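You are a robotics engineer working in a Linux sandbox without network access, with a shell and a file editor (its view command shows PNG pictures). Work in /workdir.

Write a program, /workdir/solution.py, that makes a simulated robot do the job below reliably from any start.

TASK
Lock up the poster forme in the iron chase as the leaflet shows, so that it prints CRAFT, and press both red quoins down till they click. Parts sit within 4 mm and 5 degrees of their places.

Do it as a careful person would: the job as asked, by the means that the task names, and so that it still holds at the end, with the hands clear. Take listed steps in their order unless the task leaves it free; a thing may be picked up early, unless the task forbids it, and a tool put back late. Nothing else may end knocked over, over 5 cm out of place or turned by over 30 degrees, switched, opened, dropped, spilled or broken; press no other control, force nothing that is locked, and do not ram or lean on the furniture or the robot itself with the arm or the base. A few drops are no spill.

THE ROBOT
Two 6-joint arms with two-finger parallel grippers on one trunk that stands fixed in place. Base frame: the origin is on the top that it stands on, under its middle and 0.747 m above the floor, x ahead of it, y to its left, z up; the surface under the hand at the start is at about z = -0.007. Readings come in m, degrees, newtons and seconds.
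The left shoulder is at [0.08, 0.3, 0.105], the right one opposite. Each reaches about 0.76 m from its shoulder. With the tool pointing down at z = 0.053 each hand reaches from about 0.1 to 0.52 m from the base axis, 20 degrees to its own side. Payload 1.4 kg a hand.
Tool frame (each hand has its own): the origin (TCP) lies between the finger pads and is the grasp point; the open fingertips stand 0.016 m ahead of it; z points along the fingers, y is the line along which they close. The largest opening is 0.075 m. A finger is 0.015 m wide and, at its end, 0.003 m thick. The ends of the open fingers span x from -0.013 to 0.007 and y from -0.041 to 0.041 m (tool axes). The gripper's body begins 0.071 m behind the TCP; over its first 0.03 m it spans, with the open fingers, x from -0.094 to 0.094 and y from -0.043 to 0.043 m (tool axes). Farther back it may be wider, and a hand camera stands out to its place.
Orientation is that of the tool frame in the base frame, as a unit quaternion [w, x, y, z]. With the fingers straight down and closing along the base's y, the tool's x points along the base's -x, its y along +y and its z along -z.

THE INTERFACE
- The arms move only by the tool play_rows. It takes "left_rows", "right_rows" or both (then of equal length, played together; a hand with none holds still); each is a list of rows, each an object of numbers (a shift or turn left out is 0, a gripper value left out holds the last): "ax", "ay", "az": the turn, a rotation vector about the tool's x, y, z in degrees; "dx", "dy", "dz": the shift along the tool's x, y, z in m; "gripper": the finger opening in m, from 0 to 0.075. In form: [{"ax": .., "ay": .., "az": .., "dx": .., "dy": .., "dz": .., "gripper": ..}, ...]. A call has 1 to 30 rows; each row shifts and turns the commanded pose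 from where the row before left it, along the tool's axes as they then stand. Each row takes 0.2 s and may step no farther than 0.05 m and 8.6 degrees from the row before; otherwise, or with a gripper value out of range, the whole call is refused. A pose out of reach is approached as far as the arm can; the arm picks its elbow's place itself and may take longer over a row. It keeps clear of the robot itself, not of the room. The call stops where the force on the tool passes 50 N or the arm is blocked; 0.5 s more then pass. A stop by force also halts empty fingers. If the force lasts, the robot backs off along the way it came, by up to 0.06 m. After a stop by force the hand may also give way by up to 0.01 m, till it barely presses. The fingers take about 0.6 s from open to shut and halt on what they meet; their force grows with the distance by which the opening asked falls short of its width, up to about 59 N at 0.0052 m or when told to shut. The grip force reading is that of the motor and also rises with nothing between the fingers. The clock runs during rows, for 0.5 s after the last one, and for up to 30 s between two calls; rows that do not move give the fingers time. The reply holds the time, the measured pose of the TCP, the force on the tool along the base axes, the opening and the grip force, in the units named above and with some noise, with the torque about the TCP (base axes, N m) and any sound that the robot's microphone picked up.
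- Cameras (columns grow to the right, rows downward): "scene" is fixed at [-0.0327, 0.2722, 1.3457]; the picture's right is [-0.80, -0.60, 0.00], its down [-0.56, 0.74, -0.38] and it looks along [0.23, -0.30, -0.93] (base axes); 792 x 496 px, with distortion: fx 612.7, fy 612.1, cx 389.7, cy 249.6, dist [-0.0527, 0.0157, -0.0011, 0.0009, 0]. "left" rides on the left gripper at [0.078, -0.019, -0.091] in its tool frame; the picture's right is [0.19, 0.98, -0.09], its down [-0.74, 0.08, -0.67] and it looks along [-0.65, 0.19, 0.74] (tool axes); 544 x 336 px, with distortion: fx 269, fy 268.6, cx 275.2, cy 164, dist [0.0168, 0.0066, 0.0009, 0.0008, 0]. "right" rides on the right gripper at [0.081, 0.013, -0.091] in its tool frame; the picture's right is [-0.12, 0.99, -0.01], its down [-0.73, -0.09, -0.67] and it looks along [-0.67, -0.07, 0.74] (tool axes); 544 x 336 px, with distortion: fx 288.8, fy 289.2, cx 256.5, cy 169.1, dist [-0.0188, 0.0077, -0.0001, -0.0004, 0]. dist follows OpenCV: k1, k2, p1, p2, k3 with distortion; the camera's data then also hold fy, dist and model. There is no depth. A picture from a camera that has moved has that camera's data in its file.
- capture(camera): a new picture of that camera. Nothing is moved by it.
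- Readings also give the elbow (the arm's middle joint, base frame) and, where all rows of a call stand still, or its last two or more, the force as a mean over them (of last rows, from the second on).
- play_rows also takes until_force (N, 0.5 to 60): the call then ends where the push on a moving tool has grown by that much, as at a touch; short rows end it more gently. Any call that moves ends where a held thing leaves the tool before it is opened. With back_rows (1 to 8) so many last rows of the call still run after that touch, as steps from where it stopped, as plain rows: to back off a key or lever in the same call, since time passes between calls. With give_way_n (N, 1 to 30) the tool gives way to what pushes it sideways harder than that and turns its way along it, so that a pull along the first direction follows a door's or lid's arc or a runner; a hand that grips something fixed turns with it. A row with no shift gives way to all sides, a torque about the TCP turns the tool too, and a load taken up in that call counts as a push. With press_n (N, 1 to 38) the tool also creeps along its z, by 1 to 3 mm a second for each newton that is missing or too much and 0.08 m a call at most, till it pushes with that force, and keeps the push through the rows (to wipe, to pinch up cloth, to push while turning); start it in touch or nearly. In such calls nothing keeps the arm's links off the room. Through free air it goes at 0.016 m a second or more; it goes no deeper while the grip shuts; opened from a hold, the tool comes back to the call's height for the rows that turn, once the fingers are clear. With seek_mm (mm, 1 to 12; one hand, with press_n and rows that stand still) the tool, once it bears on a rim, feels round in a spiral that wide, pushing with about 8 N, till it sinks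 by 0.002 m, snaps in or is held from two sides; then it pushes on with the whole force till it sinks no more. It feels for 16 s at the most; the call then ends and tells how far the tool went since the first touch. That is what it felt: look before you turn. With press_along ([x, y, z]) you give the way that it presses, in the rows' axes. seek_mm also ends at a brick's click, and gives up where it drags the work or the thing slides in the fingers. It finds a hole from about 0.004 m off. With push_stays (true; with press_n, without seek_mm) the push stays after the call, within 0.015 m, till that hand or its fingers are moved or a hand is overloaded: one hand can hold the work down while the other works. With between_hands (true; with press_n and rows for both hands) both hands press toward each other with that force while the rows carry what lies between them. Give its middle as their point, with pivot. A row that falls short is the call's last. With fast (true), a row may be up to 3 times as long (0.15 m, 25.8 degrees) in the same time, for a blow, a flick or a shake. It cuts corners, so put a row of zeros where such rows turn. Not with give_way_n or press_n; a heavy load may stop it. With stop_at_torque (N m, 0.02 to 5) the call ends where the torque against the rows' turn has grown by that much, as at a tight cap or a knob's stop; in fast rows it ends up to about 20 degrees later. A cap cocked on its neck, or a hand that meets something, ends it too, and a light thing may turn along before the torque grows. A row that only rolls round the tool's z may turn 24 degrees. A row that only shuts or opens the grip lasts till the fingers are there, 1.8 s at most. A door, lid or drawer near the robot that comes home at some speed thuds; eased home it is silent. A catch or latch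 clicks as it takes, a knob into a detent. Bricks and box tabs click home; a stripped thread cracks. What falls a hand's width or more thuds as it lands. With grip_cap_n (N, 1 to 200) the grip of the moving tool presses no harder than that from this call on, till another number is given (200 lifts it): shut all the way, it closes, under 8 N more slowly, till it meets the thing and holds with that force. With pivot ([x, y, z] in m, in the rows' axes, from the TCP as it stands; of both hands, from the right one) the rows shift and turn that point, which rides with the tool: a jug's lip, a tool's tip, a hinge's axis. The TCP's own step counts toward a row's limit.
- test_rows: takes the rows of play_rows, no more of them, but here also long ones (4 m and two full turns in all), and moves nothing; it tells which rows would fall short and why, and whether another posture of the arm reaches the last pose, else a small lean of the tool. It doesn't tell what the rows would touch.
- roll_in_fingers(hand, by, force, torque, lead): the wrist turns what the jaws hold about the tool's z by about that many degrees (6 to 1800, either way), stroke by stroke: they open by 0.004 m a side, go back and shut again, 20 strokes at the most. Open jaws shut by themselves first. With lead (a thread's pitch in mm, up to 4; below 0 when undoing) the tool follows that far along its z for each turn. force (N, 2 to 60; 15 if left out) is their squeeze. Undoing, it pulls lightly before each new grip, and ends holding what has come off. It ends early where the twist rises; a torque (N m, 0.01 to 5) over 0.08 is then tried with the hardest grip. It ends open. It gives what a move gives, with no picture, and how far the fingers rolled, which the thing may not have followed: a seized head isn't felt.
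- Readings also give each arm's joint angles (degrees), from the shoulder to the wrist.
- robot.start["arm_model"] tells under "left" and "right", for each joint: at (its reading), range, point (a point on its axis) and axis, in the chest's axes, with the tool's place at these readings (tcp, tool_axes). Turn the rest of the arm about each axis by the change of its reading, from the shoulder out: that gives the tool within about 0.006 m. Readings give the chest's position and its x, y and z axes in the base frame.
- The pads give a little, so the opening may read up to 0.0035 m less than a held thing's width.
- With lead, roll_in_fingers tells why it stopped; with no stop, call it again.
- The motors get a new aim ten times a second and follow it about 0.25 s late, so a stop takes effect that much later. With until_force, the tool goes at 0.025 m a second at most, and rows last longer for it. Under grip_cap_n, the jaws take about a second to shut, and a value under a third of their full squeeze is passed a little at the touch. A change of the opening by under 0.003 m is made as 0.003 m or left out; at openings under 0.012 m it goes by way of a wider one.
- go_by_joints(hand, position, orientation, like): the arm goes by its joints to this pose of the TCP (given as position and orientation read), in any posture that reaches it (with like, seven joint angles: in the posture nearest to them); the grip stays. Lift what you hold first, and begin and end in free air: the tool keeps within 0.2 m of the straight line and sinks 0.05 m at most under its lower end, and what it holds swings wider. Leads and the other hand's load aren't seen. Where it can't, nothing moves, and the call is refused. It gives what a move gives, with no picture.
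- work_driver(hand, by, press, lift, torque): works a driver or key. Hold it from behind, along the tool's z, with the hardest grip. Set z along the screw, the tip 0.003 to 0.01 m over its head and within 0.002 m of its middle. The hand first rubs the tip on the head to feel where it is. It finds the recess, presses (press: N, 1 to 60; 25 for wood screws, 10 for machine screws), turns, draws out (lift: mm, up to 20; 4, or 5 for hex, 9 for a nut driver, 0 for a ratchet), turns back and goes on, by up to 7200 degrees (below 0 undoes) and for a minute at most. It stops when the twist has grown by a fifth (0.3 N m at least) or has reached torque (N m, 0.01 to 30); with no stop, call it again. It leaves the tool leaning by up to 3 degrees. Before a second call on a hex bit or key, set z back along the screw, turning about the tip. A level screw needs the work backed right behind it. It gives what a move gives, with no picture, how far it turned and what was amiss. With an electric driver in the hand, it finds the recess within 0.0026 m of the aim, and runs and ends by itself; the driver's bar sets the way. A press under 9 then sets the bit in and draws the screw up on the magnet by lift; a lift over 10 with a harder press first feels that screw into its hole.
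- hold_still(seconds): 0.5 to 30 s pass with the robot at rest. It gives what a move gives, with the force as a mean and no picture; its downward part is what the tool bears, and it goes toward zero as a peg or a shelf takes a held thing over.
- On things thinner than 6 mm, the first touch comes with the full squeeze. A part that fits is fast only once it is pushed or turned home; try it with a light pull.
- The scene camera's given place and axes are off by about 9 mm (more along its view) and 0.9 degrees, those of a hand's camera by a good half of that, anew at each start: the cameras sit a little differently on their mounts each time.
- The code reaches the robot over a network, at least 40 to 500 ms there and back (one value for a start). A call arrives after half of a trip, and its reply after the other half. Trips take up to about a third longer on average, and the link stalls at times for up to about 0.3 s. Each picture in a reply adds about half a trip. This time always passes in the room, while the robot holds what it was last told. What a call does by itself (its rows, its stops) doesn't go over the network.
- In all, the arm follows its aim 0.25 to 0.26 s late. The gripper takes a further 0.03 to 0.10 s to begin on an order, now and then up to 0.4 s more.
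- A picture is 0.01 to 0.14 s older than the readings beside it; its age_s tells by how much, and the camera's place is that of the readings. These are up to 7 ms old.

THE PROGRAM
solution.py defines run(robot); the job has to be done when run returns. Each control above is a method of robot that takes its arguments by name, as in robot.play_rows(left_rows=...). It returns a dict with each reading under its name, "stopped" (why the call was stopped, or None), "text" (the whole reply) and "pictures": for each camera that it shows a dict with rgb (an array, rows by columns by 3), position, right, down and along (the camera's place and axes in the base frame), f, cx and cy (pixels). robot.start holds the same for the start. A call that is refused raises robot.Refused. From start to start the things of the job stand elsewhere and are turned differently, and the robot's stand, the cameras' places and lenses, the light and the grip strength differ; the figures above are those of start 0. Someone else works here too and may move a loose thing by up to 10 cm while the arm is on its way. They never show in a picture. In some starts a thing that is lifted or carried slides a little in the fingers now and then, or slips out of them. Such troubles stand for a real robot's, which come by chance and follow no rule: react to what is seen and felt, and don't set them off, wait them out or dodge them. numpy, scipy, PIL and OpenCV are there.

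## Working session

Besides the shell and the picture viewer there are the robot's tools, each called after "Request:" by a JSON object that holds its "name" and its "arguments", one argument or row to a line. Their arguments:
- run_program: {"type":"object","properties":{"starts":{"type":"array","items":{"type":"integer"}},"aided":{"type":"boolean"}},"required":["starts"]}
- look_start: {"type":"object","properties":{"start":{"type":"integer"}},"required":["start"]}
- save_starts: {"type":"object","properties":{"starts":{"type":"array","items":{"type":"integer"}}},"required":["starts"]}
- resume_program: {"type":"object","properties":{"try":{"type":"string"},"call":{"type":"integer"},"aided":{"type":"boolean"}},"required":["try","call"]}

Start 0 reads:
time: 0.0
left_position: [0.3975, 0.2959, 0.1024]
left_orientation: [-0.006, -0.002, 1.0, -0.002]
left_wrist_force: [0.3, 0.2, 0.4]
left_ft_torque: [0.01, 0.01, 0.0]
left_opening: 0.075
left_grasp_force: 0.1
left_joint angles: [0.5, 25.2, 0.0, 79.0, 76.6, 89.7, 0.7]
left_elbow: [0.1921, 0.2991, 0.344]
right_position: [0.3952, -0.2955, 0.1247]
right_orientation: [-0.017, 0.002, 1.0, 0.003]
right_wrist_force: [0.4, 0.2, 0.0]
right_ft_torque: [-0.02, -0.01, 0.01]
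right_opening: 0.075
right_grasp_force: 0.1
right_joint angles: [0.5, 26.1, 0.0, 72.8, 83.0, 89.6, 0.7]
right_elbow: [0.1958, -0.2989, 0.342]
chest position: [0.0, -0.0, 0.1047]
chest axes: [[1.0, 0.0, 0.0], [0.0, 1.0, 0.0], [0.0, 0.0, 1.0]]
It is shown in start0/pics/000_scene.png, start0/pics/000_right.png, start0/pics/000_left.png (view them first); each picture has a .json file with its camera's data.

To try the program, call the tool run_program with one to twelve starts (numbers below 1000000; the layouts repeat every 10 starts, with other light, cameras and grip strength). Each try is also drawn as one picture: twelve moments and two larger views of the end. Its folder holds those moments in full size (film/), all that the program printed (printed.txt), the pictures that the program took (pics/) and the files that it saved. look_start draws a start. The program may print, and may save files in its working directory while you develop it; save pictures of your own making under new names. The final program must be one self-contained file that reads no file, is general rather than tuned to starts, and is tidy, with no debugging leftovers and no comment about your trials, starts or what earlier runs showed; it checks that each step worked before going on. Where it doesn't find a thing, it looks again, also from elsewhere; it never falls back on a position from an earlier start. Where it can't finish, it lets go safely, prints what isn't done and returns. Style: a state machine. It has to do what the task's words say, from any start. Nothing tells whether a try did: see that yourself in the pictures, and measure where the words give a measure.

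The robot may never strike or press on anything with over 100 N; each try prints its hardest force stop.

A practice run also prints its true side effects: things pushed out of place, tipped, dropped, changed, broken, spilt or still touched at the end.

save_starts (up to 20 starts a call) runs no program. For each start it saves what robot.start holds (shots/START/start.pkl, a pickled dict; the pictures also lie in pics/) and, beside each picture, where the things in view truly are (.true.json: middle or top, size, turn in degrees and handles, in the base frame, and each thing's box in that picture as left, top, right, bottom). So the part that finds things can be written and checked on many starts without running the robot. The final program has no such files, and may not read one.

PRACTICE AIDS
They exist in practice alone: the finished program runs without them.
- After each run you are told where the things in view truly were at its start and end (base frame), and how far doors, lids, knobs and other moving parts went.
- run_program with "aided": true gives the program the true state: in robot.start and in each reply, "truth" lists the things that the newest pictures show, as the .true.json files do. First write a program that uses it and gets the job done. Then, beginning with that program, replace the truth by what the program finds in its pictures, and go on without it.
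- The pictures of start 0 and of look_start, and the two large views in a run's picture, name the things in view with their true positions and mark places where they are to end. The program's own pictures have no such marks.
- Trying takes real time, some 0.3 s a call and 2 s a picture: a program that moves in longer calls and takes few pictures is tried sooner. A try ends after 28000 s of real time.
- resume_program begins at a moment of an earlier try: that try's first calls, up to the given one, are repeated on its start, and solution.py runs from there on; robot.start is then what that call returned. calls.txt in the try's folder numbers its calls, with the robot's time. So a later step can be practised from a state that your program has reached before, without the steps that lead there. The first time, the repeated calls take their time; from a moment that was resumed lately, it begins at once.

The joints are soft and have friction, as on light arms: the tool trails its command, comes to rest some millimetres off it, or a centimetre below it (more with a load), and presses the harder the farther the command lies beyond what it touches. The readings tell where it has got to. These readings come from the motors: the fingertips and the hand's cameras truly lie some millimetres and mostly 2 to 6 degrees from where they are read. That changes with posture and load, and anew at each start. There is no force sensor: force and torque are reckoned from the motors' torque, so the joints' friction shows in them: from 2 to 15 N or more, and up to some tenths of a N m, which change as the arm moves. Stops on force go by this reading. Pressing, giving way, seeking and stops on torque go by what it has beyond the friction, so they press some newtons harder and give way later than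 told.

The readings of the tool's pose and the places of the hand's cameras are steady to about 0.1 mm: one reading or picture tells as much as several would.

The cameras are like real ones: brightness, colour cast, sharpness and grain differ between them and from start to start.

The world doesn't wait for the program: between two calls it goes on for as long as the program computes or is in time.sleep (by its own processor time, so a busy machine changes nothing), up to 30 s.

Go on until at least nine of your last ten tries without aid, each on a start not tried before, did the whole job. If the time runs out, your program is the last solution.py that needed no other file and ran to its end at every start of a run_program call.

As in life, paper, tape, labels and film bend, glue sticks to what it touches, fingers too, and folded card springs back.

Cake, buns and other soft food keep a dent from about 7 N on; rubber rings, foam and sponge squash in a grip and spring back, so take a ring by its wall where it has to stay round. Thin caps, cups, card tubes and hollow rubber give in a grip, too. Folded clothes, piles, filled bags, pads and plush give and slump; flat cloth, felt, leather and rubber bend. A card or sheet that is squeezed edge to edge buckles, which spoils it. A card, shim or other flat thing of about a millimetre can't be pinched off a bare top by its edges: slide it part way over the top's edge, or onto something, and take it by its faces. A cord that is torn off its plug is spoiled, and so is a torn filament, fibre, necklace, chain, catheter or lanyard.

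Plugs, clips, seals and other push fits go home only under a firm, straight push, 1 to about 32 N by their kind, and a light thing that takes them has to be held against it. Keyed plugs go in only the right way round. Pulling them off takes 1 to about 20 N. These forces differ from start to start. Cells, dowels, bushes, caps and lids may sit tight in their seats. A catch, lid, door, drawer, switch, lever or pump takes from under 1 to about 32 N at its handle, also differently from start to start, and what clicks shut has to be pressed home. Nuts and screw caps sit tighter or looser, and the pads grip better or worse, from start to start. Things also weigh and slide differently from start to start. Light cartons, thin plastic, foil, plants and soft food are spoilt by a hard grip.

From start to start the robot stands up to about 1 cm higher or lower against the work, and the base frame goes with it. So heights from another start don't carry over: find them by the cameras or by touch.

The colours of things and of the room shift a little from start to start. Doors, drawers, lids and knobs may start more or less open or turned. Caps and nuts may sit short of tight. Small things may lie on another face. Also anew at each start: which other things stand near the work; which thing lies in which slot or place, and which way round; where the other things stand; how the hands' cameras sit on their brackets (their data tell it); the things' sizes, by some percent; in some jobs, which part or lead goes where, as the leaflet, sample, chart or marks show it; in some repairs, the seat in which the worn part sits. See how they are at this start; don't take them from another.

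```bash
cd /workdir; ls -laR . | head -50; cat start0/pics/*.json; nproc; free -g; python3 -V
```

```text
.:
total 16
drwxr-xr-x  4 agent agent 4096 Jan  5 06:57 .
drwxr-xr-x 22 root  root  4096 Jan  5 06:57 ..
drwxr-xr-x  2 agent agent 4096 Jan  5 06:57 pics
drwxr-xr-x  3 agent agent 4096 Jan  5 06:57 start0

./pics:
total 8
drwxr-xr-x 2 agent agent 4096 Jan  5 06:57 .
drwxr-xr-x 4 agent agent 4096 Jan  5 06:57 ..

./start0:
total 12
drwxr-xr-x 3 agent agent 4096 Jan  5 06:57 .
drwxr-xr-x 4 agent agent 4096 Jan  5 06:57 ..
drwxr-xr-x 2 agent agent 4096 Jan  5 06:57 pics

./start0/pics:
total 1064
drwxr-xr-x 2 agent agent   4096 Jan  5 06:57 .
drwxr-xr-x 3 agent agent   4096 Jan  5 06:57 ..
-rw-r--r-- 1 agent agent    274 Jan  1  1970 000_left.json
-rw-r--r-- 1 agent agent 251387 Jan  1  1970 000_left.png
-rw-r--r-- 1 agent agent    279 Jan  1  1970 000_right.json
-rw-r--r-- 1 agent agent 221399 Jan  1  1970 000_right.png
-rw-r--r-- 1 agent agent    275 Jan  1  1970 000_scene.json
-rw-r--r-- 1 agent agent 588681 Jan  1  1970 000_scene.png
{"position": [0.3195, 0.2772, 0.196], "right": [-0.1909, 0.9777, 0.0874], "down": [0.7464, 0.0867, 0.6598], "along": [0.6375, 0.1911, -0.7463], "f": 269.0, "cx": 275.2, "cy": 164.0, "fy": 268.6, "dist": [0.0168, 0.0066, 0.0009, 0.0008, 0], "model": "radial", "age_s": 0.021}{"position": [0.318, -0.2816, 0.2194], "right": [0.1216, 0.9925, 0.0139], "down": [0.7576, -0.1017, 0.6448], "along": [0.6414, -0.0678, -0.7642], "f": 288.8, "cx": 256.5, "cy": 169.1, "fy": 289.2, "dist": [-0.0188, 0.0077, -0.0001, -0.0004, 0], "model": "radial", "age_s": 0.027}{"position": [-0.0327, 0.2722, 1.3457], "right": [-0.7978, -0.603, 0.0], "down": [-0.5585, 0.7389, -0.377], "along": [0.2273, -0.3008, -0.9262], "f": 612.7, "cx": 389.7, "cy": 249.6, "fy": 612.1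, "dist": [-0.0527, 0.0157, -0.0011, 0.0009, 0], "model": "radial", "age_s": 0.1}2
               total        used        free      shared  buff/cache   available
Mem:               3           0           3           0           0           3
Swap:              0           0           0
Python 3.13.15
```

View /workdir/start0/pics/000_scene.png

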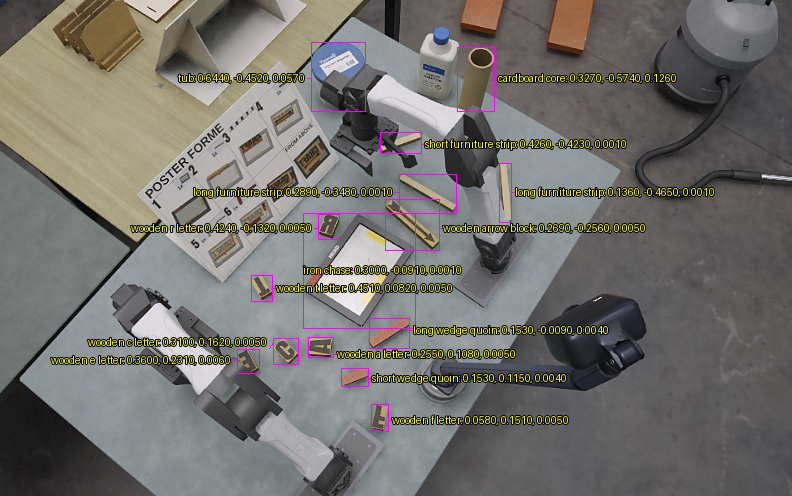

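View /workdir/start0/pics/000_right.png

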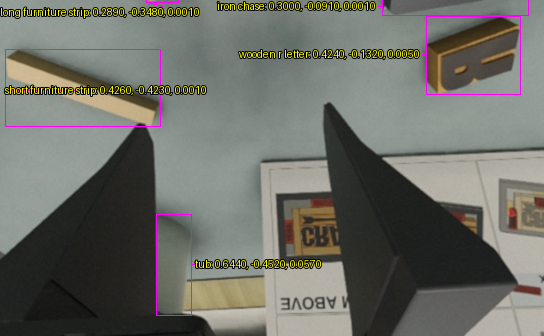

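View /workdir/start0/pics/000_left.png

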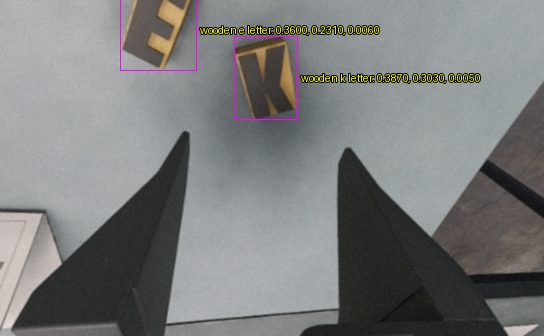

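Request:
{"name": "save_starts", "arguments": {
  "starts": [0,1,2,3,4,5,6,7,8,9,10,11,12,13,14,15,16,17,18,19]
}}

```text
shots/0: start.pkl, pics/000_scene.true.json, pics/000_right.true.json, pics/000_left.true.json
shots/1: start.pkl, pics/000_scene.true.json, pics/000_right.true.json, pics/000_left.true.json
shots/2: start.pkl, pics/000_scene.true.json, pics/000_right.true.json, pics/000_left.true.json
shots/3: start.pkl, pics/000_scene.true.json, pics/000_right.true.json, pics/000_left.true.json
shots/4: start.pkl, pics/000_scene.true.json, pics/000_right.true.json, pics/000_left.true.json
shots/5: start.pkl, pics/000_scene.true.json, pics/000_right.true.json, pics/000_left.true.json
shots/6: start.pkl, pics/000_scene.true.json, pics/000_right.true.json, pics/000_left.true.json
shots/7: start.pkl, pics/000_scene.true.json, pics/000_right.true.json, pics/000_left.true.json
shots/8: start.pkl, 
shots/9: start.pkl, pics/000_scene.true.json, pics/000_right.true.json, pics/000_left.true.json
shots/10: start.pkl, pics/000_scene.true.json, pics/000_right.true.json, pics/000_left.true.json
shots/11: start.pkl, pics/000_scene.true.json, pics/000_right.true.json, pics/000_left.true.json
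shots/12: start.pkl, pics/000_scene.true.json, pics/000_right.true.json, pics/000_left.true.json
shots/13: start.pkl, pics/000_scene.true.json, pics/000_right.true.json, pics/000_left.true.json
shots/14: start.pkl, pics/000_scene.true.json, pics/000_right.true.json, pics/000_left.true.json
shots/15: start.pkl, pics/000_scene.true.json, pics/000_right.true.json, pics/000_left.true.json
shots/16: start.pkl, pics/000_scene.true.json, pics/000_right.true.json, pics/000_left.true.json
shots/17: start.pkl, pics/000_scene.true.json, pics/000_right.true.json, pics/000_left.true.json
shots/18: start.pkl, 
shots/19: start.pkl, pics/000_scene.true.json, pics/000_right.true.json, pics/000_left.true.json
```

Request:
{"name": "look_start", "arguments": {
  "start": 1
}}

```text
time: 0.0
left_position: [0.3968, 0.2948, 0.109]
left_orientation: [-0.009, -0.002, 1.0, -0.003]
left_wrist_force: [0.7, -0.4, 0.2]
left_ft_torque: [0.02, 0.02, 0.02]
left_opening: 0.075
left_grasp_force: 0.0
left_joint angles: [0.6, 25.3, 0.0, 77.4, 78.3, 89.6, 0.7]
left_elbow: [0.1932, 0.299, 0.344]
right_position: [0.3977, -0.2955, 0.1178]
right_orientation: [-0.015, 0.001, 1.0, 0.004]
right_wrist_force: [0.6, -0.3, -0.5]
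right_ft_torque: [0.03, -0.01, -0.02]
right_opening: 0.075
right_grasp_force: 0.1
right_joint angles: [0.5, 26.3, 0.0, 74.0, 81.4, 89.5, 0.6]
right_elbow: [0.1971, -0.299, 0.3418]
chest position: [0.0001, -0.0001, 0.1048]
chest axes: [[1.0, 0.0, 0.0], [0.0, 1.0, 0.0], [0.0, 0.0, 1.0]]
pictures: runs/002_start1/pics/000_scene.png, runs/002_start1/pics/000_right.png, runs/002_start1/pics/000_left.png
```

```bash
cd /workdir; ls -R shots/0 shots/8; cat shots/0/pics/000_scene.true.json; echo; cat shots/0/pics/000_right.true.json; python3 -c "
import pickle
d=pickle.load(open('shots/0/start.pkl','rb'))
for k,v in d.items():
    if k=='pictures':
        for c,p in v.items(): print(c,{a:(b if a!='rgb' else b.shape) for a,b in p.items()})
    else: print(k,repr(v))
"; pip list 2>/dev/null
```

```text
shots/0:
pics
start.pkl

shots/0/pics:
000_left.json
000_left.png
000_left.true.json
000_right.json
000_right.png
000_right.true.json
000_scene.json
000_scene.png
000_scene.true.json

shots/8:
pics
start.pkl

shots/8/pics:
000_left.json
000_left.png
000_right.json
000_right.png
000_scene.json
000_scene.png
{"time_s": 0.0, "things": [{"name": "iron chase", "centre": [0.3, -0.091, 0.001], "size": [0.228, 0.162, 0.015], "yaw": -86.0, "tilt": 0, "foot_top_z": [-0.007, 0.009], "box": [303, 213, 415, 328]}, {"name": "wooden t letter", "centre": [0.451, 0.082, 0.005], "size": [0.028, 0.049, 0.022], "yaw": 70.0, "tilt": 0, "foot_top_z": [-0.007, 0.016], "box": [251, 275, 272, 301]}, {"name": "wooden f letter", "centre": [0.058, 0.151, 0.005], "size": [0.027, 0.049, 0.022], "yaw": 25.0, "tilt": 0, "foot_top_z": [-0.007, 0.016], "box": [371, 404, 388, 431]}, {"name": "wooden a letter", "centre": [0.255, 0.108, 0.005], "size": [0.037, 0.049, 0.022], "yaw": -56.0, "tilt": 0, "foot_top_z": [-0.007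, 0.016], "box": [308, 337, 333, 357]}, {"name": "wooden r letter", "centre": [0.424, -0.132, 0.005], "size": [0.033, 0.049, 0.022], "yaw": -162.0, "tilt": 0, "foot_top_z": [-0.007, 0.016], "box": [318, 214, 339, 239]}, {"name": "wooden c letter", "centre": [0.31, 0.162, 0.005], "size": [0.03, 0.049, 0.022], "yaw": 84.0, "tilt": 0, "foot_top_z": [-0.007, 0.016], "box": [273, 338, 298, 364]}, {"name": "wooden arrow block", "centre": [0.269, -0.256, 0.005], "size": [0.156, 0.025, 0.022], "yaw": -7.0, "tilt": 0, "foot_top_z": [-0.007, 0.016], "box": [385, 199, 439, 250]}, {"name": "long furniture strip", "centre": [0.136, -0.465, 0.001], "size": [0.156, 0.016, 0.015], "yaw": -53.0, "tilt": 0, "foot_top_z": [-0.007, 0.009], "box": [499, 163, 511, 222]}, {"name": "long furniture strip", "centre": [0.289, -0.348, 0.001], "size": [0.156, 0.016, 0.015], "yaw": 4.0, "tilt": 0, "foot_top_z": [-0.007, 0.009], "box": [399, 174, 456, 213]}, {"name": "short furniture strip", "centre": [0.426, -0.423, 0.001], "size": [0.106, 0.016, 0.015], "yaw": -120.0, "tilt": 0, "foot_top_z": [-0.007, 0.009], "box": [380, 132, 421, 153]}, {"name": "long wedge quoin", "centre": [0.153, -0.009, 0.004], "size": [0.097, 0.019, 0.021], "yaw": 70.0, "tilt": 0, "foot_top_z": [-0.007, 0.015], "box": [369, 318, 409, 348]}, {"name": "short wedge quoin", "centre": [0.153, 0.115, 0.004], "size": [0.019, 0.054, 0.021], "yaw": -31.0, "tilt": 0, "foot_top_z": [-0.007, 0.015], "box": [341, 368, 368, 386]}, {"name": "wooden k letter", "centre": [0.387, 0.303, 0.005], "size": [0.035, 0.048, 0.022], "yaw": -68.0, "tilt": 0, "foot_top_z": [-0.007, 0.016]}, {"name": "wooden e letter", "centre": [0.36, 0.231, 0.006], "size": [0.025, 0.049, 0.024], "yaw": -111.0, "tilt": 0, "foot_top_z": [-0.007, 0.018], "box": [237, 349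, 259, 373]}, {"name": "cardboard core", "centre": [0.327, -0.574, 0.126], "size": [0.056, 0.056, 0.265], "yaw": 11.0, "tilt": 0, "foot_top_z": [-0.007, 0.258], "box": [457, 47, 494, 111]}, {"name": "tub", "centre": [0.644, -0.452, 0.057], "size": [0.132, 0.132, 0.128], "yaw": -110.0, "tilt": 0, "foot_top_z": [-0.007, 0.121], "box": [311, 42, 365, 111]}]}
{"time_s": 0.0, "things": [{"name": "iron chase", "centre": [0.3, -0.091, 0.001], "size": [0.228, 0.162, 0.015], "yaw": -86.0, "tilt": 0, "foot_top_z": [-0.007, 0.009], "box": [382, -8, 528, 15]}, {"name": "wooden t letter", "centre": [0.451, 0.082, 0.005], "size": [0.028, 0.049, 0.022], "yaw": 70.0, "tilt": 0, "foot_top_z": [-0.007, 0.016]}, {"name": "wooden f letter", "centre": [0.058, 0.151, 0.005], "size": [0.027, 0.049, 0.022], "yaw": 25.0, "tilt": 0, "foot_top_z": [-0.007, 0.016]}, {"name": "wooden a letter", "centre": [0.255, 0.108, 0.005], "size": [0.037, 0.049, 0.022], "yaw": -56.0, "tilt": 0, "foot_top_z": [-0.007, 0.016]}, {"name": "wooden r letter", "centre": [0.424, -0.132, 0.005], "size": [0.033, 0.049, 0.022], "yaw": -162.0, "tilt": 0, "foot_top_z": [-0.007, 0.016], "box": [426, 16, 520, 94]}, {"name": "wooden c letter", "centre": [0.31, 0.162, 0.005], "size": [0.03, 0.049, 0.022], "yaw": 84.0, "tilt": 0, "foot_top_z": [-0.007, 0.016]}, {"name": "wooden arrow block", "centre": [0.269, -0.256, 0.005], "size": [0.156, 0.025, 0.022], "yaw": -7.0, "tilt": 0, "foot_top_z": [-0.007, 0.016]}, {"name": "long furniture strip", "centre": [0.136, -0.465, 0.001], "size": [0.156, 0.016, 0.015], "yaw": -53.0, "tilt": 0, "foot_top_z": [-0.007, 0.009]}, {"name": "long furniture strip", "centre": [0.289, -0.348, 0.001], "size": [0.156, 0.016, 0.015], "yaw": 4.0, "tilt": 0, "foot_top_z": [-0.007, 0.009], "box": [146, -9, 178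, 2]}, {"name": "short furniture strip", "centre": [0.426, -0.423, 0.001], "size": [0.106, 0.016, 0.015], "yaw": -120.0, "tilt": 0, "foot_top_z": [-0.007, 0.009], "box": [5, 49, 160, 126]}, {"name": "long wedge quoin", "centre": [0.153, -0.009, 0.004], "size": [0.097, 0.019, 0.021], "yaw": 70.0, "tilt": 0, "foot_top_z": [-0.007, 0.015]}, {"name": "short wedge quoin", "centre": [0.153, 0.115, 0.004], "size": [0.019, 0.054, 0.021], "yaw": -31.0, "tilt": 0, "foot_top_z": [-0.007, 0.015]}, {"name": "wooden k letter", "centre": [0.387, 0.303, 0.005], "size": [0.035, 0.048, 0.022], "yaw": -68.0, "tilt": 0, "foot_top_z": [-0.007, 0.016]}, {"name": "wooden e letter", "centre": [0.36, 0.231, 0.006], "size": [0.025, 0.049, 0.024], "yaw": -111.0, "tilt": 0, "foot_top_z": [-0.007, 0.018]}, {"name": "cardboard core", "centre": [0.327, -0.574, 0.126], "size": [0.056, 0.056, 0.265], "yaw": 11.0, "tilt": 0, "foot_top_z": [-0.007, 0.258]}, {"name": "tub", "centre": [0.644, -0.452, 0.057], "size": [0.132, 0.132, 0.128], "yaw": -110.0, "tilt": 0, "foot_top_z": [-0.007, 0.121], "box": [156, 214, 191, 315]}]}stopped None
text 'time: 0.0\nleft_position: [0.3975, 0.2959, 0.1024]\nleft_orientation: [-0.006, -0.002, 1.0, -0.002]\nleft_wrist_force: [0.3, 0.2, 0.4]\nleft_ft_torque: [0.01, 0.01, 0.0]\nleft_opening: 0.075\nleft_grasp_force: 0.1\nleft_joint angles: [0.5, 25.2, 0.0, 79.0, 76.6, 89.7, 0.7]\nleft_elbow: [0.1921, 0.2991, 0.344]\nright_position: [0.3952, -0.2955, 0.1247]\nright_orientation: [-0.017, 0.002, 1.0, 0.003]\nright_wrist_force: [0.4, 0.2, 0.0]\nright_ft_torque: [-0.02, -0.01, 0.01]\nright_opening: 0.075\nright_grasp_force: 0.1\nright_joint angles: [0.5, 26.1, 0.0, 72.8, 83.0, 89.6, 0.7]\nright_elbow: [0.1958, -0.2989, 0.342]\nchest position: [0.0, -0.0, 0.1047]\nchest axes: [[1.0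, 0.0, 0.0], [0.0, 1.0, 0.0], [0.0, 0.0, 1.0]]'
time 0.0
left_position [0.3975, 0.2959, 0.1024]
left_orientation [-0.006, -0.002, 1.0, -0.002]
left_wrist_force [0.3, 0.2, 0.4]
left_ft_torque [0.01, 0.01, 0.0]
left_opening 0.075
left_grasp_force 0.1
left_joint angles [0.5, 25.2, 0.0, 79.0, 76.6, 89.7, 0.7]
left_elbow [0.1921, 0.2991, 0.344]
right_position [0.3952, -0.2955, 0.1247]
right_orientation [-0.017, 0.002, 1.0, 0.003]
right_wrist_force [0.4, 0.2, 0.0]
right_ft_torque [-0.02, -0.01, 0.01]
right_opening 0.075
right_grasp_force 0.1
right_joint angles [0.5, 26.1, 0.0, 72.8, 83.0, 89.6, 0.7]
right_elbow [0.1958, -0.2989, 0.342]
chest position [0.0, -0.0, 0.1047]
chest axes [[1.0, 0.0, 0.0], [0.0, 1.0, 0.0], [0.0, 0.0, 1.0]]
scene {'position': array([-0.0327,  0.2722,  1.3457]), 'right': array([-0.7978, -0.603 ,  0.    ]), 'down': array([-0.5585,  0.7389, -0.377 ]), 'along': array([ 0.2273, -0.3008, -0.9262]), 'f': 612.7, 'cx': 389.7, 'cy': 249.6, 'fy': 612.1, 'dist': array([-0.0527,  0.0157, -0.0011,  0.0009,  0.    ]), 'model': 'radial', 'age_s': 0.1, 'rgb': (496, 792, 3)}
right {'position': array([ 0.318 , -0.2816,  0.2194]), 'right': array([0.1216, 0.9925, 0.0139]), 'down': array([ 0.7576, -0.1017,  0.6448]), 'along': array([ 0.6414, -0.0678, -0.7642]), 'f': 288.8, 'cx': 256.5, 'cy': 169.1, 'fy': 289.2, 'dist': array([-0.0188,  0.0077, -0.0001, -0.0004,  0.    ]), 'model': 'radial', 'age_s': 0.027, 'rgb': (336, 544, 3)}
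left {'position': array([0.3195, 0.2772, 0.196 ]), 'right': array([-0.1909,  0.9777,  0.0874]), 'down': array([0.7464, 0.0867, 0.6598]), 'along': array([ 0.6375,  0.1911, -0.7463]), 'f': 269.0, 'cx': 275.2, 'cy': 164.0, 'fy': 268.6, 'dist': array([0.0168, 0.0066, 0.0009, 0.0008, 0.    ]), 'model': 'radial', 'age_s': 0.021, 'rgb': (336, 544, 3)}
arm_model {'left': {'at': [0.49, 25.17, 0.0, 78.96, 76.58, 89.72, 0.68], 'range': [[-148.0, 173.0], [-88.0, 118.0], [0.0, 0.0], [2.0, 175.0], [-88.0, 88.0], [2.0, 178.0], [-118.0, 118.0]], 'point': [[0.06, 0.3, -0.0409], [0.08, 0.2998, 0.0], [0.08, 0.2998, 0.0], [0.1923, 0.2988, 0.239], [0.4445, 0.2967, 0.2374], [0.4831, 0.2964, 0.1629], [0.4431, 0.2966, 0.1281]], 'axis': [[0.0, 0.0, -1.0], [0.0085, 1.0, 0.0], [0.0, 0.0, 0.0], [0.0085, 1.0, 0.0], [0.0085, 1.0, 0.0], [0.9999, -0.0085, -0.0122], [0.0123, 0.0047, 0.9999]], 'slides': [False, False, False, False, False, False, False], 'tcp': [0.3975, 0.2958, -0.0024], 'tool_axes': [[-0.9999, -0.0034, 0.0123], [-0.0035, 1.0, -0.0047], [-0.0123, -0.0047, -0.9999]]}, 'right': {'at': [0.51, 26.07, 0.0, 72.85, 83.05, 89.62, 0.68], 'range': [[-148.0, 173.0], [-88.0, 118.0], [0.0, 0.0], [2.0, 175.0], [-88.0, 88.0], [2.0, 178.0], [-118.0, 118.0]], 'point': [[0.06, -0.3, -0.0409], [0.08, -0.2998, 0.0], [0.08, -0.2998, 0.0], [0.196, -0.2988, 0.2372], [0.4474, -0.2965, 0.2585], [0.4843, -0.2962, 0.1831], [0.4436, -0.2963, 0.1492]], 'axis': [[0.0, 0.0, 1.0], [-0.009, 1.0, 0.0], [0.0, 0.0, 0.0], [-0.009, 1.0, 0.0], [-0.009, 1.0, 0.0], [-0.9994, -0.0089, 0.0344], [-0.0344, 0.0064, -0.9994]], 'slides': [False, False, False, False, False, False, False], 'tcp': [0.3951, -0.2954, 0.0198], 'tool_axes': [[-0.9994, 0.0029, 0.0344], [0.0031, 1.0, 0.0063], [-0.0344, 0.0064, -0.9994]]}}
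```

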